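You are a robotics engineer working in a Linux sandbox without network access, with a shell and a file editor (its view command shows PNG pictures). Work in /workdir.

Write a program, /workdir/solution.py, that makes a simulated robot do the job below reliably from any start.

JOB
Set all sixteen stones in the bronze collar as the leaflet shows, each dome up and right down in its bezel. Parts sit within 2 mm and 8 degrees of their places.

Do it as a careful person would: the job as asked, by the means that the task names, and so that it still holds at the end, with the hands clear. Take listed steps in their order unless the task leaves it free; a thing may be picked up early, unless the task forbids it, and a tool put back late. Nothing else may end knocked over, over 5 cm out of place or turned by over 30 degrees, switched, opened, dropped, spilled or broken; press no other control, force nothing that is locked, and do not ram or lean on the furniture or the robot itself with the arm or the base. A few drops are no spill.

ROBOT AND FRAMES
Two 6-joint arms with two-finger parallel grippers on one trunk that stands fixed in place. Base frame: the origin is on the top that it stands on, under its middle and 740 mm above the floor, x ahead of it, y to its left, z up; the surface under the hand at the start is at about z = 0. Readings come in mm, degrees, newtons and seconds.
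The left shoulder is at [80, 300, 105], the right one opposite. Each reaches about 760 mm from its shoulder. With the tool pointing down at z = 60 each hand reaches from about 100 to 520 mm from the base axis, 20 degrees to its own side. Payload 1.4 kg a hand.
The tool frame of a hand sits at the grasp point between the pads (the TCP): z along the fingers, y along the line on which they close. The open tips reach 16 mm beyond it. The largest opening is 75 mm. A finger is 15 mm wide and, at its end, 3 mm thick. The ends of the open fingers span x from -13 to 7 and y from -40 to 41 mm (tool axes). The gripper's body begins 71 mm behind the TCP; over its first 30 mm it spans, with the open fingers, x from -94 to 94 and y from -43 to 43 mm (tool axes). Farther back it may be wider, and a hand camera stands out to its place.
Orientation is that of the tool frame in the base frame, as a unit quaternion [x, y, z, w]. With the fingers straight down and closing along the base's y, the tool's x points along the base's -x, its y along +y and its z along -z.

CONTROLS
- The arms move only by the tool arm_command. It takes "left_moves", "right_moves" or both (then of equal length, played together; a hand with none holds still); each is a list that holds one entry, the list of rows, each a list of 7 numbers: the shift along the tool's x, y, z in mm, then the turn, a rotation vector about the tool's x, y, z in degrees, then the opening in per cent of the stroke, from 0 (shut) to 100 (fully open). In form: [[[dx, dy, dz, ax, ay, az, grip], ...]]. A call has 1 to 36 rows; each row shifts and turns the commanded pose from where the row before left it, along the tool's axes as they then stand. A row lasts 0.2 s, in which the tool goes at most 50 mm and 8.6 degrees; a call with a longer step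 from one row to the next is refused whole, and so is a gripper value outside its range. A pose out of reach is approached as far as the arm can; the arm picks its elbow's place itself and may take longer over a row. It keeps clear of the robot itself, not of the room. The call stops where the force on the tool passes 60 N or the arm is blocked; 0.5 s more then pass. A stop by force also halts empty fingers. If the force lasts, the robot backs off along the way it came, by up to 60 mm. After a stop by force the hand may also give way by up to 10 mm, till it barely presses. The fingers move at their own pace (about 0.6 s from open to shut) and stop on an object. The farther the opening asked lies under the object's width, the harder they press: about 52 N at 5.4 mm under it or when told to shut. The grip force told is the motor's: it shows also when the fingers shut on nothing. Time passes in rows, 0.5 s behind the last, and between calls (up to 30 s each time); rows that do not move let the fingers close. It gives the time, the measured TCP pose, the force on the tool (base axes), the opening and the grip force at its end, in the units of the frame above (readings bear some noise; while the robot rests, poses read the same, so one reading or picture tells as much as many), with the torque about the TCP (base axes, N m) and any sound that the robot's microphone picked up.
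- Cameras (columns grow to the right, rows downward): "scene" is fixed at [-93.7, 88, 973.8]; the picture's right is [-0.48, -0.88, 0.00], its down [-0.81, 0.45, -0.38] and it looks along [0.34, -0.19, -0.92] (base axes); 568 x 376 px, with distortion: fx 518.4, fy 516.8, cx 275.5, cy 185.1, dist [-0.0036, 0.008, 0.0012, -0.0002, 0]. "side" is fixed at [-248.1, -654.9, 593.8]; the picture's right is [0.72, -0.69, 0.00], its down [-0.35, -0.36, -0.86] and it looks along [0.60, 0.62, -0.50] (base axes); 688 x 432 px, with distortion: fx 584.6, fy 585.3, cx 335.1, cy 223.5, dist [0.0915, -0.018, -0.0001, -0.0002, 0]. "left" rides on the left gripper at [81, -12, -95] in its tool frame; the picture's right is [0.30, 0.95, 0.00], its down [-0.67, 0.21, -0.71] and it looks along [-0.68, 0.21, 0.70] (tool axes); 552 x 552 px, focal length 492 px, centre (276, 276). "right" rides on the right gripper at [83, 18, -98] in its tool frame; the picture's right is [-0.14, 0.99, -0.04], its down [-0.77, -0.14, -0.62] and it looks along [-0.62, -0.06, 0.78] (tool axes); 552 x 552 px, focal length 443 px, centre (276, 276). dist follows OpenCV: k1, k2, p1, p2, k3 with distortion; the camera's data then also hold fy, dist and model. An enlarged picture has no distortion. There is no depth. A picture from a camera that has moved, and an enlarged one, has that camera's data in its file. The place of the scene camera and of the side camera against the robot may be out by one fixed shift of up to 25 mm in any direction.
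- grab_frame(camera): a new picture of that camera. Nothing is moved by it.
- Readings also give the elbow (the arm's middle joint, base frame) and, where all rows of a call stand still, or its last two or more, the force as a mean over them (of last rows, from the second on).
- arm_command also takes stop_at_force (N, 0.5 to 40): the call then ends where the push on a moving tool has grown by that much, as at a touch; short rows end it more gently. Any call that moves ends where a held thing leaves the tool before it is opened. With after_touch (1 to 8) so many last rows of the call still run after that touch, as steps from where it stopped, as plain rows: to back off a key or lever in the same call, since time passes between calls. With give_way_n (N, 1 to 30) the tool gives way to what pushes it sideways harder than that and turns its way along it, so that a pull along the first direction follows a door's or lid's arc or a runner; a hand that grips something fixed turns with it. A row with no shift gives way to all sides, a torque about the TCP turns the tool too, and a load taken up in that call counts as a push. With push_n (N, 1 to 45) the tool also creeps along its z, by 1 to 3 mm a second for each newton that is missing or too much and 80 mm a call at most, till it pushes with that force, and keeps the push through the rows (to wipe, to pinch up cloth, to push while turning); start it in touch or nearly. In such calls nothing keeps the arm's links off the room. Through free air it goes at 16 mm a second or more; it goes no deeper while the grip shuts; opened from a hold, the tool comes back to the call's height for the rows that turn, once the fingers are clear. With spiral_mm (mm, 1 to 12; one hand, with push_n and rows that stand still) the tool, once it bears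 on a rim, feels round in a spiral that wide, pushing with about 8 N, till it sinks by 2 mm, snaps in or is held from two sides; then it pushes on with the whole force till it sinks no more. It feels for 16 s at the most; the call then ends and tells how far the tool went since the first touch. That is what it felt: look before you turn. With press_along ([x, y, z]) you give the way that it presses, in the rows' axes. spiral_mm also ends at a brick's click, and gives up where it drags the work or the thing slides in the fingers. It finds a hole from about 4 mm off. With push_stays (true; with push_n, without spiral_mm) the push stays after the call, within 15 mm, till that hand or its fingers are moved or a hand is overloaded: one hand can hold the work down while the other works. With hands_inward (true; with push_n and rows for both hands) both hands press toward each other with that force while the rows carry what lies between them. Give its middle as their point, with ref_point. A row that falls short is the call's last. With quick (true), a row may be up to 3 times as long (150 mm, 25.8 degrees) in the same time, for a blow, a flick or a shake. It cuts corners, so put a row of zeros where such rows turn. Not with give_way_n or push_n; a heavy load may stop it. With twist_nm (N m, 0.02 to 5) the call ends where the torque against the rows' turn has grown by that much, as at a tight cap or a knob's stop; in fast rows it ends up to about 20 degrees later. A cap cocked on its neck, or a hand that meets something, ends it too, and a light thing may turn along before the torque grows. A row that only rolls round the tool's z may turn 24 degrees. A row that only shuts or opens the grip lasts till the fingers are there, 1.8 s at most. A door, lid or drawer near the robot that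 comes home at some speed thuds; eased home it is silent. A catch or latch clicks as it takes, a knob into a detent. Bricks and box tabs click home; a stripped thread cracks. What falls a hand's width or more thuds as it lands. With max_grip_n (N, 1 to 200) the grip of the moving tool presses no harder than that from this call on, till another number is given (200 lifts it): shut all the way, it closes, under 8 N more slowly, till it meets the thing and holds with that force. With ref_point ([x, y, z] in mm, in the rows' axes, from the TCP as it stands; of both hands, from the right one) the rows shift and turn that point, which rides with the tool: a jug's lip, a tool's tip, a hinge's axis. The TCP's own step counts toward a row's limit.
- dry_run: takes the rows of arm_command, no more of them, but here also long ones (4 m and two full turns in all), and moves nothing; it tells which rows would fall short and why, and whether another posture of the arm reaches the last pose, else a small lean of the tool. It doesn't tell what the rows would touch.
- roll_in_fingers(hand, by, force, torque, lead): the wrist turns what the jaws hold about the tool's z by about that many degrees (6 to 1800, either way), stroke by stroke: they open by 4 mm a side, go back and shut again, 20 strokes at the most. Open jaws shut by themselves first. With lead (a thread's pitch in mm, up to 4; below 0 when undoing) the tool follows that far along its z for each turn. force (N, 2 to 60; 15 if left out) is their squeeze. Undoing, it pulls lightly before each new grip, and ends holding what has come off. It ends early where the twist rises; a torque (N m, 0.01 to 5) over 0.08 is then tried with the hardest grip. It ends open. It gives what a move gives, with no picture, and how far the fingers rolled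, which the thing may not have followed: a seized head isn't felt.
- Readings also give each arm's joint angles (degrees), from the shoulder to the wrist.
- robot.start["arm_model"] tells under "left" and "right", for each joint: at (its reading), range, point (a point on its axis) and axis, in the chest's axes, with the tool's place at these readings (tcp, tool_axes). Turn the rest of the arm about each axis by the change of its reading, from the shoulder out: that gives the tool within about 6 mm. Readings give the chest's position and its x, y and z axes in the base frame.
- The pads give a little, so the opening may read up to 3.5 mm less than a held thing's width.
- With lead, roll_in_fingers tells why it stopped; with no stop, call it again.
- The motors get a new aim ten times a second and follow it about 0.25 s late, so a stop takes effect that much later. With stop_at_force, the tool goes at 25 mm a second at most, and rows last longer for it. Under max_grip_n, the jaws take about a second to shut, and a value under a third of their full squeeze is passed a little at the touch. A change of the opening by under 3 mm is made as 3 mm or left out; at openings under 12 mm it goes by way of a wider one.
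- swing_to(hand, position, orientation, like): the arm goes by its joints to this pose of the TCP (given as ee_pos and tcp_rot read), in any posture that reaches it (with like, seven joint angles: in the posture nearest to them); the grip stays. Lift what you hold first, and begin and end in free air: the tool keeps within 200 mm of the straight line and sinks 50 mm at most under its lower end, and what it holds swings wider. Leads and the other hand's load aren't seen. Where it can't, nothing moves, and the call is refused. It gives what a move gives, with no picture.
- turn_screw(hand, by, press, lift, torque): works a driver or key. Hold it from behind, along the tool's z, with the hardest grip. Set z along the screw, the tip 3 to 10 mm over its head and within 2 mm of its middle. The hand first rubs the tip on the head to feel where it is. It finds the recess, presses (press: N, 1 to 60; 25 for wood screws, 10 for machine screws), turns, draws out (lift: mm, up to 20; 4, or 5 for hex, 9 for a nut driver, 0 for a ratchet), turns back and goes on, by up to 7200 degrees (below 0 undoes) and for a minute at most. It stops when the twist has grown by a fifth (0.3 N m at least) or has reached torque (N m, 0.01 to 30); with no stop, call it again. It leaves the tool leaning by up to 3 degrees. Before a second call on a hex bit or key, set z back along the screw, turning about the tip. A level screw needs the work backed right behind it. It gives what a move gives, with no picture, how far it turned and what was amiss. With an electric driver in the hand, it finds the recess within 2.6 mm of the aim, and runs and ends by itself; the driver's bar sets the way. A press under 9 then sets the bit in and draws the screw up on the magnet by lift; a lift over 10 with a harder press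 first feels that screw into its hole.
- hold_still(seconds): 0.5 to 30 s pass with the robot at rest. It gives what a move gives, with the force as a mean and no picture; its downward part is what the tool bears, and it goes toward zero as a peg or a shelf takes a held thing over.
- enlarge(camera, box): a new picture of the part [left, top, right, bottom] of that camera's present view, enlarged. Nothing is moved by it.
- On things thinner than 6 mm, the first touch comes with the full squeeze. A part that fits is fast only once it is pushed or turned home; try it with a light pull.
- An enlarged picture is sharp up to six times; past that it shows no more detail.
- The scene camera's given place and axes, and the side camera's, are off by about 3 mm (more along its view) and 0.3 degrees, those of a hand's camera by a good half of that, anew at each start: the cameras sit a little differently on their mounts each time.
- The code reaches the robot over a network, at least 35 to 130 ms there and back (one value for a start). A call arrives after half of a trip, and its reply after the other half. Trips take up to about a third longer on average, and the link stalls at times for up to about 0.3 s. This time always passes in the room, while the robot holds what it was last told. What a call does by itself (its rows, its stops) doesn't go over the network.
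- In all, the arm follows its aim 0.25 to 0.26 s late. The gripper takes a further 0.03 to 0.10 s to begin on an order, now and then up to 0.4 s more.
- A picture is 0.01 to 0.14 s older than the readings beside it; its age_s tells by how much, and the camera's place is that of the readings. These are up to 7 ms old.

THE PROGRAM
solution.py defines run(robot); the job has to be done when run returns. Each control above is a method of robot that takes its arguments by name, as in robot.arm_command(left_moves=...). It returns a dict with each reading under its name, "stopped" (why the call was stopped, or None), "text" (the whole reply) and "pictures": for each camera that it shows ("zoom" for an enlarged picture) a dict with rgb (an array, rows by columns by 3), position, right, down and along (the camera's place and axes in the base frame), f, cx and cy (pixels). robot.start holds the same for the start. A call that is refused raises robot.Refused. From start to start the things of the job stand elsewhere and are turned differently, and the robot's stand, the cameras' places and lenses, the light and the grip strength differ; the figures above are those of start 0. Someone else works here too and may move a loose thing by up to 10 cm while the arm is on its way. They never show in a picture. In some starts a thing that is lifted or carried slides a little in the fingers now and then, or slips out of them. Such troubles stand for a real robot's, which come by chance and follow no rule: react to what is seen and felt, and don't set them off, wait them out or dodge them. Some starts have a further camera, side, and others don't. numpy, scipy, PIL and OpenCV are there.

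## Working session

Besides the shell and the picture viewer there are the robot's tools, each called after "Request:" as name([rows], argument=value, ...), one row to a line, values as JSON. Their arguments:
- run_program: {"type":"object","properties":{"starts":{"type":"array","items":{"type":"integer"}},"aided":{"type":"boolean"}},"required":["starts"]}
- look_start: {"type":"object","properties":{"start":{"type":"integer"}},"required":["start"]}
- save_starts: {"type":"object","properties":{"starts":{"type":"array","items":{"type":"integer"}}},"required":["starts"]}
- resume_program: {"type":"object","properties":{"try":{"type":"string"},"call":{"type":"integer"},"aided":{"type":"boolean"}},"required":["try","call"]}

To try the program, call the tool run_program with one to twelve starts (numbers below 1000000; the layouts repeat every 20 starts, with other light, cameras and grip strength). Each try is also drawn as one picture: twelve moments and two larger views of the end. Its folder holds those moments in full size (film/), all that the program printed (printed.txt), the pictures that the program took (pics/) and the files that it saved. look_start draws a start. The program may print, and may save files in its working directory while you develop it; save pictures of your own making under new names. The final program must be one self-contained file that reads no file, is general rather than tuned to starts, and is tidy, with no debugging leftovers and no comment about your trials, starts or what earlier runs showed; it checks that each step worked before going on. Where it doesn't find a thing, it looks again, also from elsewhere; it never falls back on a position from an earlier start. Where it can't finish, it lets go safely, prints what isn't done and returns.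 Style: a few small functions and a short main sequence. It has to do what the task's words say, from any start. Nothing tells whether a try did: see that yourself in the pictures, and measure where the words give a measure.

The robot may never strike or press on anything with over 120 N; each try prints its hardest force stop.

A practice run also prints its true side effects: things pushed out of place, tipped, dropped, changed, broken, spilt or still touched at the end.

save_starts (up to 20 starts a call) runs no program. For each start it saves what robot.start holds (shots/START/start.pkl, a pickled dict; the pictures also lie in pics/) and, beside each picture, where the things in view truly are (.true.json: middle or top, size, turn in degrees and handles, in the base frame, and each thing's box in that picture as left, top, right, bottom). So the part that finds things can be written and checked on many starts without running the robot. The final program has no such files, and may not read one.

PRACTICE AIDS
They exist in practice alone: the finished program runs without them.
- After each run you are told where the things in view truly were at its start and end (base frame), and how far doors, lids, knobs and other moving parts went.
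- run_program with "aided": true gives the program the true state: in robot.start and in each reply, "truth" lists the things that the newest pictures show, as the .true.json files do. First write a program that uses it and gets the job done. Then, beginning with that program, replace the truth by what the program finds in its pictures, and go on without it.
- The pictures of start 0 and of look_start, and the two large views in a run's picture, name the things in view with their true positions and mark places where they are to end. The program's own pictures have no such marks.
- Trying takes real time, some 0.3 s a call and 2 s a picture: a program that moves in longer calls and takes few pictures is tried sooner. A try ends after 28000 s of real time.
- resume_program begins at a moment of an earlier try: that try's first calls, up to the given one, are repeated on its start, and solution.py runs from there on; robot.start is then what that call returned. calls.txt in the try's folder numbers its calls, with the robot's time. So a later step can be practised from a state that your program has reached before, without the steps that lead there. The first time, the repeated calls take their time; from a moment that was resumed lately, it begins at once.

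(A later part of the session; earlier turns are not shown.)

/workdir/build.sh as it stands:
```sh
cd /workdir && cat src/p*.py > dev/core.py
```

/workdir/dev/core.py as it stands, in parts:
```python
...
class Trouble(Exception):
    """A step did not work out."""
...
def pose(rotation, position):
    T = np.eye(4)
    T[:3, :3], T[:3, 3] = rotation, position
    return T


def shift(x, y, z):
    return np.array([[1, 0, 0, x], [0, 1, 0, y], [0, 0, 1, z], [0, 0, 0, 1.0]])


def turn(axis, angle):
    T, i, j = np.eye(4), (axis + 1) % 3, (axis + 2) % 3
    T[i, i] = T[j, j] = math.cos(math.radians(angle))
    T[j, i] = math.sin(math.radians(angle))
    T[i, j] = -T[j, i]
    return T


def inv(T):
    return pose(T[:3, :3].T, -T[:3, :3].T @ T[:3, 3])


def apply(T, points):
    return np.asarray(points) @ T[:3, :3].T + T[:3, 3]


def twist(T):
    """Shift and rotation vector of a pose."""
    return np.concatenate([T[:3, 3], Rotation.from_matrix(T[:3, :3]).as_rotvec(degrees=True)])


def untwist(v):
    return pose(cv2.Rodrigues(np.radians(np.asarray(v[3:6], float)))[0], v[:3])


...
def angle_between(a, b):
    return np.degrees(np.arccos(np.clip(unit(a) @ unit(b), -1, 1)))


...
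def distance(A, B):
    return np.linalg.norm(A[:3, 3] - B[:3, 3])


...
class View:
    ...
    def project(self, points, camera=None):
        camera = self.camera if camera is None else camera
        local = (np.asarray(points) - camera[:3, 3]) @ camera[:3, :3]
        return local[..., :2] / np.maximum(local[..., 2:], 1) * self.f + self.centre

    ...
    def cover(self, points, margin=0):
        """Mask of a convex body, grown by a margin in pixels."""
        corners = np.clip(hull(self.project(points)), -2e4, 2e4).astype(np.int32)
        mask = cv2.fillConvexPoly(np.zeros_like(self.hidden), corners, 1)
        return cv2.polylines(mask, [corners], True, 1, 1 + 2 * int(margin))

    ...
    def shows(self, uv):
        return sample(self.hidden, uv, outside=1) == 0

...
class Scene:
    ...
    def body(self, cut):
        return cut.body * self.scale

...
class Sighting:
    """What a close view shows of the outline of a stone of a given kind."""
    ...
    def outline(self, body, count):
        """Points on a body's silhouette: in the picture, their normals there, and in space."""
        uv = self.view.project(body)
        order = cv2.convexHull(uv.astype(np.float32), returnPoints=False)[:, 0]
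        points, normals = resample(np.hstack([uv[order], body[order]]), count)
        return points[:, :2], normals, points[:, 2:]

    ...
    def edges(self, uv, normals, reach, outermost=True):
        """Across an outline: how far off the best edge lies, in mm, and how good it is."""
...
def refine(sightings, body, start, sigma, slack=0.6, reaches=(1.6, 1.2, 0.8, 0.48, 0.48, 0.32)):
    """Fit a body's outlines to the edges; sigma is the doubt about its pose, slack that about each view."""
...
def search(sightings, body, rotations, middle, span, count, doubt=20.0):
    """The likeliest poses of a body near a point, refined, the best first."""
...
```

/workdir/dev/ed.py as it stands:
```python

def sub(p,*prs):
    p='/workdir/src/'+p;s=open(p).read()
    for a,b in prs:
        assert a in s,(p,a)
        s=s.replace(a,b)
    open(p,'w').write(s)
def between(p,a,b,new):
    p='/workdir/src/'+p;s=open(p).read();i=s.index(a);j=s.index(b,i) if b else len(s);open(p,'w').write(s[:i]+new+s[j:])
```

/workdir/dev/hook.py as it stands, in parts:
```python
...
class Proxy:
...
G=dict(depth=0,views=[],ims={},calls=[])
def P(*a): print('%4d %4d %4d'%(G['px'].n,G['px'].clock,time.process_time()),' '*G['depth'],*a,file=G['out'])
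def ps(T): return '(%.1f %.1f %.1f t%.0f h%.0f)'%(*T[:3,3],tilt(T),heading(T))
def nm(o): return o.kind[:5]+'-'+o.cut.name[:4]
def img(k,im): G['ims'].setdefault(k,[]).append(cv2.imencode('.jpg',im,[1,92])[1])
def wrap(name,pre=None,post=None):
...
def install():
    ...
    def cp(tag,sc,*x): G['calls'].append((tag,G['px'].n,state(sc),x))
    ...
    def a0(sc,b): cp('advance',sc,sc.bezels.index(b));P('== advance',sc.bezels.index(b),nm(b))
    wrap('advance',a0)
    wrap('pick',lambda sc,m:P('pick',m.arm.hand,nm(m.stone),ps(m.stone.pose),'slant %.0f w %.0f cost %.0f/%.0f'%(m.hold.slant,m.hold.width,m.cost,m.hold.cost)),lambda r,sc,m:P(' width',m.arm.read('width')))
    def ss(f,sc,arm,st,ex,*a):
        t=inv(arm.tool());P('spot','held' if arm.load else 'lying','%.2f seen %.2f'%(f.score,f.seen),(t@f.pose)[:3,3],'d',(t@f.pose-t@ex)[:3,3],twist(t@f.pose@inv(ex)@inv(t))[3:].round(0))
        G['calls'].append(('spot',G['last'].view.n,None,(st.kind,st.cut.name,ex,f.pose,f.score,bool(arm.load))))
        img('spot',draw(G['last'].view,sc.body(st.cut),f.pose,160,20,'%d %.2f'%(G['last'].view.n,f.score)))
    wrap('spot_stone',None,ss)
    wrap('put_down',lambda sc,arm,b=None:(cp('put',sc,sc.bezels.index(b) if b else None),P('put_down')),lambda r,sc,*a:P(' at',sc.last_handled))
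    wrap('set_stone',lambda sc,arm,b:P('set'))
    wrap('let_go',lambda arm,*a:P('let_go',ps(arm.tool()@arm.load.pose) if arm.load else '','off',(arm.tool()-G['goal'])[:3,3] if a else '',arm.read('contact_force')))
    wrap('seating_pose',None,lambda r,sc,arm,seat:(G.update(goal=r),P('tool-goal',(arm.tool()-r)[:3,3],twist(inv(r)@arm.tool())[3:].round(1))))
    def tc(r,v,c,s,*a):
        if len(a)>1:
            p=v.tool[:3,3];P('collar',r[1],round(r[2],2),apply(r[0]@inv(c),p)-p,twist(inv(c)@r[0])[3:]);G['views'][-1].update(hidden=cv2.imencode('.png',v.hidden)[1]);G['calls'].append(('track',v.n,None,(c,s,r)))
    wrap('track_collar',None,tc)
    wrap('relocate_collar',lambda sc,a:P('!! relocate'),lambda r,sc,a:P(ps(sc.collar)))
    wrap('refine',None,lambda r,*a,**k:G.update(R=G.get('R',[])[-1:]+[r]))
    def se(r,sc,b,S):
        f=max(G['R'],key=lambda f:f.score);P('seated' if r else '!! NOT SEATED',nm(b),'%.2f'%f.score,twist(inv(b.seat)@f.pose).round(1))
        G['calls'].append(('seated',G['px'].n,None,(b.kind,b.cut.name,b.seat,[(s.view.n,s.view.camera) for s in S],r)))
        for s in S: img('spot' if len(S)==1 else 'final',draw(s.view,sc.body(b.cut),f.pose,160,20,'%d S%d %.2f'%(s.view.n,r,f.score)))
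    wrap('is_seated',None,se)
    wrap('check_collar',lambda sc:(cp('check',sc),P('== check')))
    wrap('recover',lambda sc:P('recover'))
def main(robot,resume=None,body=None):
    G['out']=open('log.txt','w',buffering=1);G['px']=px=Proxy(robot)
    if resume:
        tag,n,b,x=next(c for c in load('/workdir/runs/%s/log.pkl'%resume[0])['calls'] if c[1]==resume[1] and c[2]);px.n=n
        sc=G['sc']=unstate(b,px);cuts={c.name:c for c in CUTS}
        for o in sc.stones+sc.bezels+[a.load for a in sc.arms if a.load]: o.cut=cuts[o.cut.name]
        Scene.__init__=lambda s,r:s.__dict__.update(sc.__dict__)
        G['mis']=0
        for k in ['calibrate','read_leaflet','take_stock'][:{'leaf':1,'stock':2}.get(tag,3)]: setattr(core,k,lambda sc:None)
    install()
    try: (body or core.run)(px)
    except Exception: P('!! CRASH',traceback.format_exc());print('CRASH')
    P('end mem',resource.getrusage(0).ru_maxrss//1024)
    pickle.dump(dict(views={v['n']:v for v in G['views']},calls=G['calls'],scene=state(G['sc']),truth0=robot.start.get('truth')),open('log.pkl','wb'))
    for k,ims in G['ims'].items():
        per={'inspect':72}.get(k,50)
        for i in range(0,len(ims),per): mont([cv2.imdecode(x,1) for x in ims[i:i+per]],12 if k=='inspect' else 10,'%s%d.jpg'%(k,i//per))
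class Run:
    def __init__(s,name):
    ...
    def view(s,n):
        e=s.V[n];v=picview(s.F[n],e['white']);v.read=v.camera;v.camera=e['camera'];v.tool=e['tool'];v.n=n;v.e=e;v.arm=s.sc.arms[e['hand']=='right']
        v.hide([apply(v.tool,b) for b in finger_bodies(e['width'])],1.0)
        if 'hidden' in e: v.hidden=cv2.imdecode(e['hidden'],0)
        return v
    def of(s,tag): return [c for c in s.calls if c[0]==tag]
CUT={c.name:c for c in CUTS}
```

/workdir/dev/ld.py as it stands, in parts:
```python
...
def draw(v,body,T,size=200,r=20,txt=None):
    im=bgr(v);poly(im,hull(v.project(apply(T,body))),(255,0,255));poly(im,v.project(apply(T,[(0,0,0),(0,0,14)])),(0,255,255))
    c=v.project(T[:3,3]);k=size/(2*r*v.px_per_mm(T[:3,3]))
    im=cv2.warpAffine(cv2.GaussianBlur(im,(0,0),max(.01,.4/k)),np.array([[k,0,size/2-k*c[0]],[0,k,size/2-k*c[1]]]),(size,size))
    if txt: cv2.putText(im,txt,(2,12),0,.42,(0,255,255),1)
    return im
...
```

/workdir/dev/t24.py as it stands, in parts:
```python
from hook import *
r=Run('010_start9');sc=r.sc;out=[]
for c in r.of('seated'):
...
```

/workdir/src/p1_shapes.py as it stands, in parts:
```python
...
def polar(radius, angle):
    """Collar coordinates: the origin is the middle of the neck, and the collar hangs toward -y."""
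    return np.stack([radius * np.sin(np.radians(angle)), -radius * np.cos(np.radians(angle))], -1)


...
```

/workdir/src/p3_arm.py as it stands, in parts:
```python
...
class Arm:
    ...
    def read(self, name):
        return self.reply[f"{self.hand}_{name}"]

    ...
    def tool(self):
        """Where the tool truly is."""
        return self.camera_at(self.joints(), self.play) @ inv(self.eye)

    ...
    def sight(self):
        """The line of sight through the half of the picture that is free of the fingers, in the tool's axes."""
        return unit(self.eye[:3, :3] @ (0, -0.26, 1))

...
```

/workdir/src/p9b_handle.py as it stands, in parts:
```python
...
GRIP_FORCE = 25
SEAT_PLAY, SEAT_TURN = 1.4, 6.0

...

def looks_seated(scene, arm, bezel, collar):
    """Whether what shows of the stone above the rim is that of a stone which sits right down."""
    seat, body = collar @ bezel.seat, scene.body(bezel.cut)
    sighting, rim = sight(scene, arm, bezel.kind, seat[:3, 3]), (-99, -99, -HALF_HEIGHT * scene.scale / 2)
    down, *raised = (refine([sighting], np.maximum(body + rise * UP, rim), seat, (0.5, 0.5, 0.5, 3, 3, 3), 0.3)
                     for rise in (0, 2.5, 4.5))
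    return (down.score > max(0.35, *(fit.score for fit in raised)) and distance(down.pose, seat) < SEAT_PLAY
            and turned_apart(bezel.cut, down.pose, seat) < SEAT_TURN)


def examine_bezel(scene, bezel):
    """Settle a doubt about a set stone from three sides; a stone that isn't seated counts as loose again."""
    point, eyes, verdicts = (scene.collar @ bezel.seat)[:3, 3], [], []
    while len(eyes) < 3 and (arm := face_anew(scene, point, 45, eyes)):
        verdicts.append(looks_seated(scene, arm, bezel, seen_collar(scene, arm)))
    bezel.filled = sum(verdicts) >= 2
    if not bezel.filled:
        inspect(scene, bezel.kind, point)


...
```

```bash
cd /workdir && cat > dev/t25.py <<'E'
from hook import *
r=Run('010_start9');sc=r.sc;rng=np.random.default_rng(0);pos=[];neg={'flat':[],'tilt':[]};one=[]
def chk(S,cut,seat):
    v=S.view;h0=v.hidden.copy();rim=-3.75*sc.scale
    above=np.maximum(sc.body(cut),(-99,-99,rim))
    v.hidden|=v.cover(apply(seat,np.minimum(sc.body(cut),(99,99,rim+1))),2*S.scale)&~v.cover(apply(seat,np.maximum(above,(-99,-99,rim+5))),2*S.scale)
    f=refine([S],above,seat,(.6,.6,.6,2,2,2),.01)
    rots=[pose(seat[:3,:3],0)@untwist(np.r_[0,0,0,t,0]) for t in [(0,0),*polar(14,np.arange(0,360,60))]]
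    g=search([S],above,rots,seat[:3,3],(4,4,4),5,3.)[0]
    uv,nr,_=S.outline(apply(seat,above),80);sh=v.shows(uv[None])[0]
    def sil(T): return np.abs((v.project(apply(T,above))@nr.T).max(0)-(uv*nr).sum(1))[sh].max()/S.scale if sh.any() else 9
    m,good,shown=S.edges(uv,nr,3.2)
    sf,sg=sil(f.pose),sil(g.pose)
    v.hidden=h0
    return f.score,sf,g.score,sg,(good*(np.abs(m)<1.2)).sum()/(good.sum()+1e-6),f.seen
for c in r.of('seated'):
    k,cn,seat,vs,ok=c[3];cut=CUT[cn]
    if len(vs)>1 and vs[0][0]<1800: continue
    SS=[]
    for n,cam in vs:
        v=r.view(n);v.camera=cam;SS.append(Sighting(v,k,seat[:3,3]))
    if len(vs)==1: one.append(chk(SS[0],cut,seat));continue
    pos.append([chk(S,cut,seat) for S in SS])
    for a in rng.uniform(0,360,5):
        R=turn(Z,a);w=np.ptp(cut.outline@R[:2,0]);t=np.degrees(np.arcsin(4.3/(w-1)))
        for key,M in(('flat',R@shift(2.5,0,4.5)@inv(R)),('tilt',R@shift(2.2,0,2.15-7.5)@turn(Y,-t)@shift(0,0,7.5)@inv(R))):
            neg[key].append([chk(S,cut,seat@inv(M)) for S in SS])
pickle.dump((pos,one,neg),open('out/t25.pkl','wb'))
pos=np.array(pos);one=np.array(one)
for x in(pos,one,np.array(neg['tilt'])): print(np.percentile(x.reshape(-1,6),[0,10,50,90,100],axis=0))
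for name,ok in dict(a=lambda x:(x[...,0]>.5)&(x[...,1]<1.4),b=lambda x:(x[...,0]>.4)&(np.where(x[...,2]>x[...,0]+.05,x[...,3],x[...,1])<1.5),c=lambda x:x[...,4]>.8,d=lambda x:(x[...,0]>.4)&(x[...,0]>x[...,2]-.1)&(x[...,1]<1.5)).items():
    print(name,ok(pos).mean(),ok(one).mean(),{k:np.array([ok(np.array(v)).mean(),ok(np.array(v)).all(1).mean()]) for k,v in neg.items() if v})
E
time python dev/t25.py
```

```text
[[0.4  0.15 0.54 0.2  0.84 0.25]
 [0.59 0.22 0.59 0.3  0.89 0.54]
 [0.72 0.51 0.73 0.65 0.99 0.59]
 [0.88 0.91 0.87 1.15 1.   0.7 ]
 [0.9  0.98 0.95 1.7  1.   0.81]]
[[0.5  0.02 0.46 0.21 0.95 0.65]
 [0.53 0.17 0.53 0.36 0.96 0.7 ]
 [0.66 0.31 0.63 0.53 1.   0.75]
 [0.73 0.54 0.85 0.97 1.   0.83]
 [0.86 0.7  0.88 1.71 1.   0.84]]
[[0.01 0.   0.32 0.42 0.12 0.25]
 [0.13 0.22 0.46 0.88 0.54 0.57]
 [0.33 0.57 0.62 1.69 0.82 0.66]
 [0.46 0.98 0.8  2.44 0.98 0.88]
 [0.64 1.55 0.91 5.46 1.   1.  ]]
a 0.96875 1.0 {'flat': array([0.08, 0.  ]), 'tilt': array([0.07, 0.  ])}
b 0.96875 1.0 {'flat': array([0.12, 0.  ]), 'tilt': array([0.18, 0.03])}
c 1.0 1.0 {'flat': array([0.12, 0.  ]), 'tilt': array([0.54, 0.31])}
d 0.90625 0.782608695652174 {'flat': array([0.09, 0.  ]), 'tilt': array([0.09, 0.  ])}
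real	0m12.467s
user	0m12.292s
sys	0m0.404s
```

```bash
cd /workdir && cat > /tmp/e.py <<'E'
import sys;sys.path.insert(0,'dev')
from ed import *
between('p9b_handle.py','def looks_seated','def examine_bezel','''def looks_seated(scene, arm, bezel, collar):
    """Whether the outline that shows above the rim is that of a stone which sits right down."""
    seat, body = collar @ bezel.seat, scene.body(bezel.cut)
    sighting = sight(scene, arm, bezel.kind, seat[:3, 3])
    whole, top = (sighting.view.cover(apply(seat, np.maximum(body, (-99, -99, z))), 2 * sighting.scale) for z in (-99, 1))
    sighting.view.hidden |= whole & ~top
    fit = refine([sighting], body, seat, (0.6, 0.6, 0.6, 2, 2, 2), 0.01)
    return fit.score > SEATED_FIT and distance(fit.pose, seat) < SEAT_PLAY


''')
sub('p9b_handle.py',('SEAT_PLAY, SEAT_TURN = 1.4, 6.0','SEATED_FIT, SEAT_PLAY = 0.47, 1.4'))
s=open('dev/hook.py').read()
def rp(a,b):
    global s
    assert a in s,a
    s=s.replace(a,b)
i=s.index('    def ss(f');j=s.index("    wrap('put_down'")
s=s[:i]+'''    def ss(f,sc,arm,st,ex,*a):
        v=G['last'].view;e=st.pose if arm.load else inv(v.tool)@ex
        P('spot','held' if arm.load else 'lying','%.2f seen %.2f'%(f.score,f.seen),f.pose[:3,3].round(1),'d',(f.pose-e)[:3,3].round(1),twist(f.pose@inv(e))[3:].round(0))
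        G['calls'].append(('spot',v.n,None,(st.kind,st.cut.name,e,f.pose,f.score,bool(arm.load))))
        img('spot',draw(v,sc.body(st.cut),v.tool@f.pose,160,20,'%d %.2f'%(v.n,f.score)))
    wrap('spot_stone',None,ss)
'''+s[j:]
rp("lambda r,sc,arm,seat:(G.update","lambda r,sc,arm,c,seat:(G.update")
rp("lambda sc,a:P('!! relocate'),lambda r,sc,a:P(ps(sc.collar))","lambda sc:G.update(c0=sc.collar),lambda r,sc:P('collar stays') if sc.collar is G['c0'] else P('!! relocated',ps(G['c0']),ps(sc.collar))")
i=s.index('    def se(r');j=s.index("    wrap('check_collar'")
s=s[:i]+'''    def se(r,sc,arm,b,c):
        f=G['R'][-1];v=G['last'].view;P('seated' if r else '!! NOT SEATED',nm(b),'%.2f seen %.2f'%(f.score,f.seen),twist(inv(c@b.seat)@f.pose).round(1))
        G['calls'].append(('seated',v.n,None,(b.kind,b.cut.name,c@b.seat,f.score,r)))
        img('final' if G.get('fin') else 'spot',draw(v,sc.body(b.cut),f.pose,160,20,'%d S%d %.2f'%(v.n,r,f.score)))
    wrap('looks_seated',None,se)
    wrap('examine_bezel',lambda sc,b:P('examine_bezel',nm(b)),lambda r,sc,b:P('filled' if b.filled else '!! UNSET'))
'''+s[j:]
rp("lambda sc:(cp('check',sc),P('== check')))","lambda sc:(cp('check',sc),P('== check'),G.update(fin=1)),lambda r,sc:G.update(fin=0))")
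rp("['calibrate','read_leaflet','take_stock'][:{'leaf':1,'stock':2}.get(tag,3)]","['make_room','calibrate','read_leaflet','take_stock'][:{'leaf':2,'stock':3}.get(tag,4)]")
open('dev/hook.py','w').write(s)
E
python /tmp/e.py && sh build.sh && python -c "
import sys;sys.path.insert(0,'dev');import hook;hook.install()" && cat solution.py && free -m
```

```text
import sys
sys.path.insert(0,'/workdir/dev')
import hook
def run(robot): hook.main(robot)
               total        used        free      shared  buff/cache   available
Mem:            3987         382        3445          13         384        3604
Swap:              0           0           0
```

Request:
run_program(starts=[2,4,11,16,20,13], aided=true)

```text
start 2: the program ran to its end; ended at 60 s after 44 calls; force stops 0; side effects: none; picture: runs/013_start2/film.png
truly, at the start (base frame, mm): collar setting block middle [306.0, -99.0, 14.0], turned -91.0 degrees; carnelian oval middle [364.0, 153.0, 13.0], turned 78.0 degrees; amethyst oval middle [288.0, -397.0, 13.0], turned 89.0 degrees; malachite drop middle [352.0, -386.0, 13.0], turned 157.0 degrees; turquoise drop middle [336.0, -321.0, 13.0], turned -74.0 degrees; large lapis drop middle [439.0, 231.0, 4.0], turned 133.0 degrees; turquoise drop middle [227.0, -380.0, 13.0], turned 115.0 degrees; malachite drop middle [373.0, 100.0, 13.0], turned 41.0 degrees; amethyst oval middle [217.0, -315.0, 13.0], turned 98.0 degrees; carnelian oval middle [189.0, 94.0, 4.0], turned 23.0 degrees; malachite cabochon middle [446.0, -390.0, 4.0], turned 45.0 degrees; lapis square middle [256.0, 221.0, 13.0], turned -126.0 degrees; amber square middle [320.0, 132.0, 13.0], turned -133.0 degrees; howlite hexagon middle [294.0, -358.0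, 13.0], turned -127.0 degrees; amber square middle [277.0, -306.0, 13.0], turned -28.0 degrees; lapis square middle [191.0, 138.0, 4.0], turned 172.0 degrees
truly, at the end (base frame, mm): collar setting block middle [306.0, -99.0, 14.0], turned -91.0 degrees; carnelian oval middle [364.0, 153.0, 13.0], turned 78.0 degrees; amethyst oval middle [288.0, -397.0, 13.0], turned 89.0 degrees; malachite drop middle [352.0, -386.0, 13.0], turned 157.0 degrees; turquoise drop middle [336.0, -321.0, 13.0], turned -74.0 degrees; large lapis drop middle [439.0, 231.0, 4.0], turned 133.0 degrees; turquoise drop middle [227.0, -380.0, 13.0], turned 115.0 degrees; malachite drop middle [373.0, 100.0, 13.0], turned 41.0 degrees; amethyst oval middle [217.0, -315.0, 13.0], turned 98.0 degrees; carnelian oval middle [189.0, 94.0, 4.0], turned 23.0 degrees; malachite cabochon middle [446.0, -390.0, 4.0], turned 45.0 degrees; lapis square middle [256.0, 221.0, 13.0], turned -126.0 degrees; amber square middle [320.0, 132.0, 13.0], turned -133.0 degrees; howlite hexagon middle [294.0, -358.0, 13.0], turned -127.0 degrees; amber square middle [277.0, -306.0, 13.0], turned -28.0 degrees; lapis square middle [191.0, 138.0, 4.0], turned 172.0 degrees
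/workdir/dev/core.py:867: RuntimeWarning: Mean of empty slice.
  middle = foot.mean(0)
  ret = um.true_divide(
CRASH

start 4: the program ran to its end; ended at 65 s after 45 calls; force stops 0; side effects: none; picture: runs/013_start4/film.png
truly, at the start (base frame, mm): collar setting block middle [299.0, 58.0, 8.0], turned -178.0 degrees; amethyst oval middle [390.0, -179.0, 7.0], turned -49.0 degrees; carnelian oval middle [385.0, -100.0, 7.0], turned -124.0 degrees; malachite drop middle [332.0, -159.0, 7.0], turned 125.0 degrees; turquoise drop middle [481.0, -227.0, -2.0], turned 160.0 degrees; large lapis drop middle [379.0, 382.0, 7.0], turned -16.0 degrees; turquoise drop middle [228.0, 344.0, -2.0], turned 48.0 degrees; malachite drop middle [286.0, -146.0, 7.0], turned -55.0 degrees; carnelian oval middle [406.0, 318.0, 7.0], turned -119.0 degrees; amethyst oval middle [451.0, 413.0, -2.0], turned -98.0 degrees; malachite cabochon middle [323.0, -237.0, -2.0], turned -54.0 degrees; lapis square middle [274.0, 385.0, 7.0], turned 54.0 degrees; amber square middle [241.0, 293.0, 7.0], turned 151.0 degrees; howlite hexagon middle [422.0, -151.0, 7.0], turned 61.0 degrees; amber square middle [450.0, -134.0, 7.0], turned 154.0 degrees; lapis square middle [343.0, 355.0, 7.0], turned -110.0 degrees
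truly, at the end (base frame, mm): collar setting block middle [299.0, 58.0, 8.0], turned -178.0 degrees; amethyst oval middle [390.0, -179.0, 7.0], turned -49.0 degrees; carnelian oval middle [385.0, -100.0, 7.0], turned -124.0 degrees; malachite drop middle [332.0, -159.0, 7.0], turned 125.0 degrees; turquoise drop middle [481.0, -227.0, -2.0], turned 160.0 degrees; large lapis drop middle [379.0, 382.0, 7.0], turned -16.0 degrees; turquoise drop middle [228.0, 344.0, -2.0], turned 48.0 degrees; malachite drop middle [286.0, -146.0, 7.0], turned -55.0 degrees; carnelian oval middle [406.0, 318.0, 7.0], turned -119.0 degrees; amethyst oval middle [451.0, 413.0, -2.0], turned -98.0 degrees; malachite cabochon middle [323.0, -237.0, -2.0], turned -54.0 degrees; lapis square middle [274.0, 385.0, 7.0], turned 54.0 degrees; amber square middle [241.0, 293.0, 7.0], turned 151.0 degrees; howlite hexagon middle [422.0, -151.0, 7.0], turned 61.0 degrees; amber square middle [450.0, -134.0, 7.0], turned 154.0 degrees; lapis square middle [343.0, 355.0, 7.0], turned -110.0 degrees
/workdir/dev/core.py:867: RuntimeWarning: Mean of empty slice.
  middle = foot.mean(0)
  ret = um.true_divide(
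CRASH

start 11: the program ran to its end; ended at 69 s after 45 calls; force stops 0; side effects: none; picture: runs/013_start11/film.png
truly, at the start (base frame, mm): collar setting block middle [251.0, -7.0, 16.0], turned -97.0 degrees; amethyst oval middle [322.0, -224.0, 15.0], turned -165.0 degrees; carnelian oval middle [259.0, -171.0, 6.0], turned 99.0 degrees; malachite drop middle [169.0, -266.0, 15.0], turned -143.0 degrees; turquoise drop middle [214.0, -280.0, 15.0], turned 23.0 degrees; large lapis drop middle [340.0, 205.0, 15.0], turned -167.0 degrees; turquoise drop middle [265.0, 327.0, 5.0], turned -18.0 degrees; malachite drop middle [132.0, -208.0, 5.0], turned 55.0 degrees; carnelian oval middle [219.0, 337.0, 5.0], turned 14.0 degrees; amethyst oval middle [403.0, 285.0, 15.0], turned 71.0 degrees; malachite cabochon middle [197.0, -165.0, 5.0], turned 170.0 degrees; lapis square middle [370.0, -183.0, 5.0], turned -12.0 degrees; amber square middle [384.0, 270.0, 15.0], turned 142.0 degrees; howlite hexagon middle [307.0, -314.0, 15.0], turned 142.0 degrees; amber square middle [204.0, 242.0, 15.0], turned 106.0 degrees; lapis square middle [226.0, 215.0, 15.0], turned -28.0 degrees
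truly, at the end (base frame, mm): collar setting block middle [251.0, -7.0, 16.0], turned -97.0 degrees; amethyst oval middle [322.0, -224.0, 15.0], turned -165.0 degrees; carnelian oval middle [259.0, -171.0, 6.0], turned 99.0 degrees; malachite drop middle [169.0, -266.0, 15.0], turned -143.0 degrees; turquoise drop middle [214.0, -280.0, 15.0], turned 23.0 degrees; large lapis drop middle [340.0, 205.0, 15.0], turned -167.0 degrees; turquoise drop middle [265.0, 327.0, 5.0], turned -18.0 degrees; malachite drop middle [132.0, -208.0, 5.0], turned 55.0 degrees; carnelian oval middle [219.0, 337.0, 5.0], turned 14.0 degrees; amethyst oval middle [403.0, 285.0, 15.0], turned 71.0 degrees; malachite cabochon middle [197.0, -165.0, 5.0], turned 170.0 degrees; lapis square middle [370.0, -183.0, 5.0], turned -12.0 degrees; amber square middle [384.0, 270.0, 15.0], turned 142.0 degrees; howlite hexagon middle [307.0, -314.0, 15.0], turned 142.0 degrees; amber square middle [204.0, 242.0, 15.0], turned 106.0 degrees; lapis square middle [226.0, 215.0, 15.0], turned -28.0 degrees
/workdir/dev/core.py:867: RuntimeWarning: Mean of empty slice.
  middle = foot.mean(0)
  ret = um.true_divide(
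CRASH

start 16: the program ran to its end; ended at 72 s after 45 calls; force stops 0; side effects: none; picture: runs/013_start16/film.png
truly, at the start (base frame, mm): collar setting block middle [266.0, -109.0, 13.0], turned -102.0 degrees; amethyst oval middle [383.0, -381.0, 3.0], turned 29.0 degrees; carnelian oval middle [219.0, -338.0, 11.0], turned 96.0 degrees; malachite drop middle [296.0, -305.0, 11.0], turned -12.0 degrees; turquoise drop middle [178.0, -342.0, 11.0], turned 17.0 degrees; large lapis drop middle [305.0, 221.0, 8.0], turned -6.0 degrees; turquoise drop middle [174.0, 226.0, 3.0], turned 81.0 degrees; malachite drop middle [285.0, -429.0, 3.0], turned 161.0 degrees; carnelian oval middle [150.0, 145.0, 3.0], turned -32.0 degrees; amethyst oval middle [406.0, 205.0, 3.0], turned -99.0 degrees; malachite cabochon middle [379.0, -425.0, 3.0], turned -55.0 degrees; lapis square middle [246.0, -255.0, 3.0], turned 77.0 degrees; amber square middle [277.0, 191.0, 11.0], turned 1.0 degrees; howlite hexagon middle [163.0, -297.0, 11.0], turned -51.0 degrees; amber square middle [266.0, 135.0, 11.0], turned 141.0 degrees; lapis square middle [350.0, 224.0, 4.0], turned 177.0 degrees
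truly, at the end (base frame, mm): collar setting block middle [266.0, -109.0, 13.0], turned -102.0 degrees; amethyst oval middle [383.0, -381.0, 3.0], turned 29.0 degrees; carnelian oval middle [219.0, -338.0, 11.0], turned 96.0 degrees; malachite drop middle [296.0, -305.0, 11.0], turned -12.0 degrees; turquoise drop middle [178.0, -342.0, 11.0], turned 17.0 degrees; large lapis drop middle [305.0, 221.0, 8.0], turned -6.0 degrees; turquoise drop middle [174.0, 226.0, 3.0], turned 81.0 degrees; malachite drop middle [285.0, -429.0, 3.0], turned 161.0 degrees; carnelian oval middle [150.0, 145.0, 3.0], turned -32.0 degrees; amethyst oval middle [406.0, 205.0, 3.0], turned -99.0 degrees; malachite cabochon middle [379.0, -425.0, 3.0], turned -55.0 degrees; lapis square middle [246.0, -255.0, 3.0], turned 77.0 degrees; amber square middle [277.0, 191.0, 11.0], turned 1.0 degrees; howlite hexagon middle [163.0, -297.0, 11.0], turned -51.0 degrees; amber square middle [266.0, 135.0, 11.0], turned 141.0 degrees; lapis square middle [350.0, 224.0, 4.0], turned 177.0 degrees
/workdir/dev/core.py:867: RuntimeWarning: Mean of empty slice.
  middle = foot.mean(0)
  ret = um.true_divide(
CRASH

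start 20: the program ran to its end; ended at 79 s after 47 calls; force stops 0; side effects: none; picture: runs/013_start20/film.png
truly, at the start (base frame, mm): collar setting block middle [294.0, -38.0, 19.0], turned -84.0 degrees; carnelian oval middle [148.0, 177.0, 17.0], turned -125.0 degrees; amethyst oval middle [219.0, -274.0, 17.0], turned -155.0 degrees; malachite drop middle [406.0, -373.0, 8.0], turned -128.0 degrees; turquoise drop middle [258.0, -247.0, 17.0], turned -69.0 degrees; large lapis drop middle [308.0, 192.0, 17.0], turned 122.0 degrees; turquoise drop middle [325.0, -328.0, 17.0], turned -104.0 degrees; malachite drop middle [320.0, -273.0, 17.0], turned -162.0 degrees; amethyst oval middle [156.0, 278.0, 8.0], turned -154.0 degrees; carnelian oval middle [358.0, 209.0, 17.0], turned 5.0 degrees; malachite cabochon middle [397.0, -202.0, 8.0], turned 86.0 degrees; lapis square middle [149.0, 236.0, 17.0], turned 130.0 degrees; amber square middle [241.0, -310.0, 17.0], turned 94.0 degrees; howlite hexagon middle [391.0, -263.0, 17.0], turned 80.0 degrees; amber square middle [346.0, 249.0, 17.0], turned -178.0 degrees; lapis square middle [337.0, 274.0, 17.0], turned -46.0 degrees
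truly, at the end (base frame, mm): collar setting block middle [294.0, -38.0, 19.0], turned -84.0 degrees; carnelian oval middle [148.0, 177.0, 17.0], turned -125.0 degrees; amethyst oval middle [219.0, -274.0, 17.0], turned -155.0 degrees; malachite drop middle [406.0, -373.0, 8.0], turned -128.0 degrees; turquoise drop middle [258.0, -247.0, 17.0], turned -69.0 degrees; large lapis drop middle [308.0, 192.0, 17.0], turned 122.0 degrees; turquoise drop middle [325.0, -328.0, 17.0], turned -104.0 degrees; malachite drop middle [320.0, -273.0, 17.0], turned -162.0 degrees; amethyst oval middle [156.0, 278.0, 8.0], turned -154.0 degrees; carnelian oval middle [358.0, 209.0, 17.0], turned 5.0 degrees; malachite cabochon middle [397.0, -202.0, 8.0], turned 86.0 degrees; lapis square middle [149.0, 236.0, 17.0], turned 130.0 degrees; amber square middle [241.0, -310.0, 17.0], turned 94.0 degrees; howlite hexagon middle [391.0, -263.0, 17.0], turned 80.0 degrees; amber square middle [346.0, 249.0, 17.0], turned -178.0 degrees; lapis square middle [337.0, 274.0, 17.0], turned -46.0 degrees
/workdir/dev/core.py:867: RuntimeWarning: Mean of empty slice.
  middle = foot.mean(0)
  ret = um.true_divide(
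CRASH

start 13: the program ran to its end; ended at 67 s after 45 calls; force stops 0; side effects: none; picture: runs/013_start13/film.png
truly, at the start (base frame, mm): collar setting block middle [290.0, 23.0, 11.0], turned 165.0 degrees; amethyst oval middle [462.0, -293.0, 11.0], turned -111.0 degrees; carnelian oval middle [372.0, -200.0, 11.0], turned -114.0 degrees; malachite drop middle [380.0, -311.0, 11.0], turned 168.0 degrees; turquoise drop middle [320.0, -207.0, 11.0], turned 110.0 degrees; large lapis drop middle [350.0, 225.0, 11.0], turned -11.0 degrees; turquoise drop middle [420.0, 343.0, 11.0], turned -82.0 degrees; malachite drop middle [401.0, -283.0, 11.0], turned 174.0 degrees; carnelian oval middle [417.0, 265.0, 11.0], turned 137.0 degrees; amethyst oval middle [306.0, 333.0, 11.0], turned 166.0 degrees; malachite cabochon middle [299.0, 211.0, 11.0], turned -135.0 degrees; lapis square middle [374.0, 286.0, 11.0], turned 151.0 degrees; amber square middle [340.0, -265.0, 11.0], turned 78.0 degrees; howlite hexagon middle [489.0, -223.0, 2.0], turned 77.0 degrees; amber square middle [260.0, -265.0, 11.0], turned -47.0 degrees; lapis square middle [200.0, 290.0, 1.0], turned -165.0 degrees
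truly, at the end (base frame, mm): collar setting block middle [290.0, 23.0, 11.0], turned 165.0 degrees; amethyst oval middle [462.0, -293.0, 11.0], turned -111.0 degrees; carnelian oval middle [372.0, -200.0, 11.0], turned -114.0 degrees; malachite drop middle [380.0, -311.0, 11.0], turned 168.0 degrees; turquoise drop middle [320.0, -207.0, 11.0], turned 110.0 degrees; large lapis drop middle [350.0, 225.0, 11.0], turned -11.0 degrees; turquoise drop middle [420.0, 343.0, 11.0], turned -82.0 degrees; malachite drop middle [401.0, -283.0, 11.0], turned 174.0 degrees; carnelian oval middle [417.0, 265.0, 11.0], turned 137.0 degrees; amethyst oval middle [306.0, 333.0, 11.0], turned 166.0 degrees; malachite cabochon middle [299.0, 211.0, 11.0], turned -135.0 degrees; lapis square middle [374.0, 286.0, 11.0], turned 151.0 degrees; amber square middle [340.0, -265.0, 11.0], turned 78.0 degrees; howlite hexagon middle [489.0, -223.0, 2.0], turned 77.0 degrees; amber square middle [260.0, -265.0, 11.0], turned -47.0 degrees; lapis square middle [200.0, 290.0, 1.0], turned -165.0 degrees
/workdir/dev/core.py:867: RuntimeWarning: Mean of empty slice.
  middle = foot.mean(0)
  ret = um.true_divide(
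CRASH
```

```bash
cd /workdir && tail -8 runs/013_start2/log.txt; cat > /tmp/e.py <<'E'
import sys;sys.path.insert(0,'dev')
from ed import *
sub('p6_stones.py',('''        middle = foot.mean(0)
        if angle_between(middle - body.mean(0), self.view.camera[:3, 3] - middle) > 75:
''','''        if len(foot) < 3 or angle_between(foot.mean(0) - body.mean(0), self.view.camera[:3, 3] - foot.mean(0)) > 75:
'''))
s=open('dev/hook.py').read()
s=s.replace('''            raise
        finally''','''            raise
        except Exception:
            if name not in('advance','check_collar'): raise
            P('!! CRASH',traceback.format_exc());G['crashes']=G.get('crashes',0)+1
            if G['crashes']>6: raise
            raise Trouble('CRASH')
        finally''')
open('dev/hook.py','w').write(s)
E
python /tmp/e.py && sh build.sh; python -m pyflakes dev/core.py 2>&1 | head
```

```text
    uv, normals, _ = self.outline(foot, 60)
                     ~~~~~~~~~~~~^^^^^^^^^^
  File "/workdir/dev/core.py", line 811, in outline
    order = cv2.convexHull(uv.astype(np.float32), returnPoints=False)[:, 0]
            ~~~~~~~~~~~~~~~~~~~~~~~~~~~~~~~~~~~~~~~~~~~~~~~~~~~~~~~~~^^^^^^
TypeError: 'NoneType' object is not subscriptable

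  44   59    4  end mem 129
python3.13: No module named pyflakes
```

Request:
run_program(starts=[2,11], aided=true)

```text
start 2: the program ran to its end; ended at 1707 s after 1143 calls; force stops 0; side effects: none; picture: runs/014_start2/film.png
truly, at the start (base frame, mm): collar setting block middle [306.0, -99.0, 14.0], turned -91.0 degrees; carnelian oval middle [364.0, 153.0, 13.0], turned 78.0 degrees; amethyst oval middle [288.0, -397.0, 13.0], turned 89.0 degrees; malachite drop middle [352.0, -386.0, 13.0], turned 157.0 degrees; turquoise drop middle [336.0, -321.0, 13.0], turned -74.0 degrees; large lapis drop middle [439.0, 231.0, 4.0], turned 133.0 degrees; turquoise drop middle [227.0, -380.0, 13.0], turned 115.0 degrees; malachite drop middle [373.0, 100.0, 13.0], turned 41.0 degrees; amethyst oval middle [217.0, -315.0, 13.0], turned 98.0 degrees; carnelian oval middle [189.0, 94.0, 4.0], turned 23.0 degrees; malachite cabochon middle [446.0, -390.0, 4.0], turned 45.0 degrees; lapis square middle [256.0, 221.0, 13.0], turned -126.0 degrees; amber square middle [320.0, 132.0, 13.0], turned -133.0 degrees; howlite hexagon middle [294.0, -358.0, 13.0], turned -127.0 degrees; amber square middle [277.0, -306.0, 13.0], turned -28.0 degrees; lapis square middle [191.0, 138.0, 4.0], turned 172.0 degrees
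truly, at the end (base frame, mm): collar setting block middle [306.0, -99.0, 14.0], turned -91.0 degrees; carnelian oval middle [349.0, 5.0, 35.0], turned 4.0 degrees; amethyst oval middle [309.0, -193.0, 35.0], turned 153.0 degrees; malachite drop middle [281.0, -29.0, 35.0], turned -133.0 degrees; turquoise drop middle [261.0, -61.0, 35.0], turned -112.0 degrees; large lapis drop middle [253.0, -98.0, 35.0], turned -91.0 degrees; turquoise drop middle [259.0, -136.0, 35.0], turned -70.0 degrees; malachite drop middle [279.0, -169.0, 35.0], turned -49.0 degrees; amethyst oval middle [312.0, -6.0, 35.0], turned 27.0 degrees; carnelian oval middle [345.0, -204.0, 35.0], turned -7.0 degrees; malachite cabochon middle [349.0, -34.0, 35.0], turned -12.0 degrees; lapis square middle [318.0, -154.0, 35.0], turned -127.0 degrees; amber square middle [298.0, -130.0, 35.0], turned 116.0 degrees; howlite hexagon middle [291.0, -99.0, 35.0], turned -31.0 degrees; amber square middle [298.0, -69.0, 35.0], turned 62.0 degrees; lapis square middle [319.0, -45.0, 35.0], turned 35.0 degrees
All sixteen stones are set.

start 11: the program ran to its end; ended at 2927 s after 1717 calls; force stops 0; side effects: none; picture: runs/014_start11/film.png
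truly, at the start (base frame, mm): collar setting block middle [251.0, -7.0, 16.0], turned -97.0 degrees; amethyst oval middle [322.0, -224.0, 15.0], turned -165.0 degrees; carnelian oval middle [259.0, -171.0, 6.0], turned 99.0 degrees; malachite drop middle [169.0, -266.0, 15.0], turned -143.0 degrees; turquoise drop middle [214.0, -280.0, 15.0], turned 23.0 degrees; large lapis drop middle [340.0, 205.0, 15.0], turned -167.0 degrees; turquoise drop middle [265.0, 327.0, 5.0], turned -18.0 degrees; malachite drop middle [132.0, -208.0, 5.0], turned 55.0 degrees; carnelian oval middle [219.0, 337.0, 5.0], turned 14.0 degrees; amethyst oval middle [403.0, 285.0, 15.0], turned 71.0 degrees; malachite cabochon middle [197.0, -165.0, 5.0], turned 170.0 degrees; lapis square middle [370.0, -183.0, 5.0], turned -12.0 degrees; amber square middle [384.0, 270.0, 15.0], turned 142.0 degrees; howlite hexagon middle [307.0, -314.0, 15.0], turned 142.0 degrees; amber square middle [204.0, 242.0, 15.0], turned 106.0 degrees; lapis square middle [226.0, 215.0, 15.0], turned -28.0 degrees
truly, at the end (base frame, mm): collar setting block middle [251.0, -7.0, 16.0], turned -97.0 degrees; amethyst oval middle [280.0, -117.0, 37.0], turned -11.0 degrees; carnelian oval middle [244.0, -102.0, 37.0], turned -35.0 degrees; malachite drop middle [233.0, 66.0, 37.0], turned -139.0 degrees; turquoise drop middle [209.0, 36.0, 37.0], turned -118.0 degrees; large lapis drop middle [198.0, -1.0, 37.0], turned -97.0 degrees; turquoise drop middle [200.0, -40.0, 37.0], turned -75.0 degrees; malachite drop middle [132.0, -208.0, 5.0], turned 55.0 degrees; carnelian oval middle [266.0, 86.0, 37.0], turned -162.0 degrees; amethyst oval middle [305.0, 93.0, 37.0], turned -1.0 degrees; malachite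 cabochon middle [285.0, -79.0, 37.0], turned 103.0 degrees; lapis square middle [257.0, -63.0, 37.0], turned -43.0 degrees; amber square middle [240.0, -37.0, 37.0], turned 20.0 degrees; howlite hexagon middle [236.0, -5.0, 37.0], turned 143.0 degrees; amber square middle [247.0, 25.0, 37.0], turned 56.0 degrees; lapis square middle [270.0, 46.0, 37.0], turned -151.0 degrees
amber square: the stone no longer lies as it did
amber square: the stone no longer lies as it did
malachite drop: a move fell short
malachite drop: a move fell short
malachite drop: a move fell short
malachite drop: a move fell short
malachite drop: a move fell short
malachite drop: a move fell short
malachite drop: a move fell short
malachite drop: a move fell short
malachite drop: a move fell short
malachite drop: a move fell short
set_all: not all stones are seated
malachite drop: a move fell short
malachite drop: a move fell short
malachite drop: a move fell short
malachite drop: a move fell short
malachite drop: a move fell short
malachite drop: a move fell short
malachite drop: a move fell short
malachite drop: a move fell short
malachite drop: a move fell short
malachite drop: a move fell short
set_all: not all stones are seated
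malachite drop: a move fell short
malachite drop: a move fell short
malachite drop: a move fell short
malachite drop: a move fell short
malachite drop: a move fell short
malachite drop: a move fell short
malachite drop: a move fell short
malachite drop: a move fell short
malachite drop: a move fell short
malachite drop: a move fell short
set_all: not all stones are seated
Not done. Not set or not checked: malachite drop.
```

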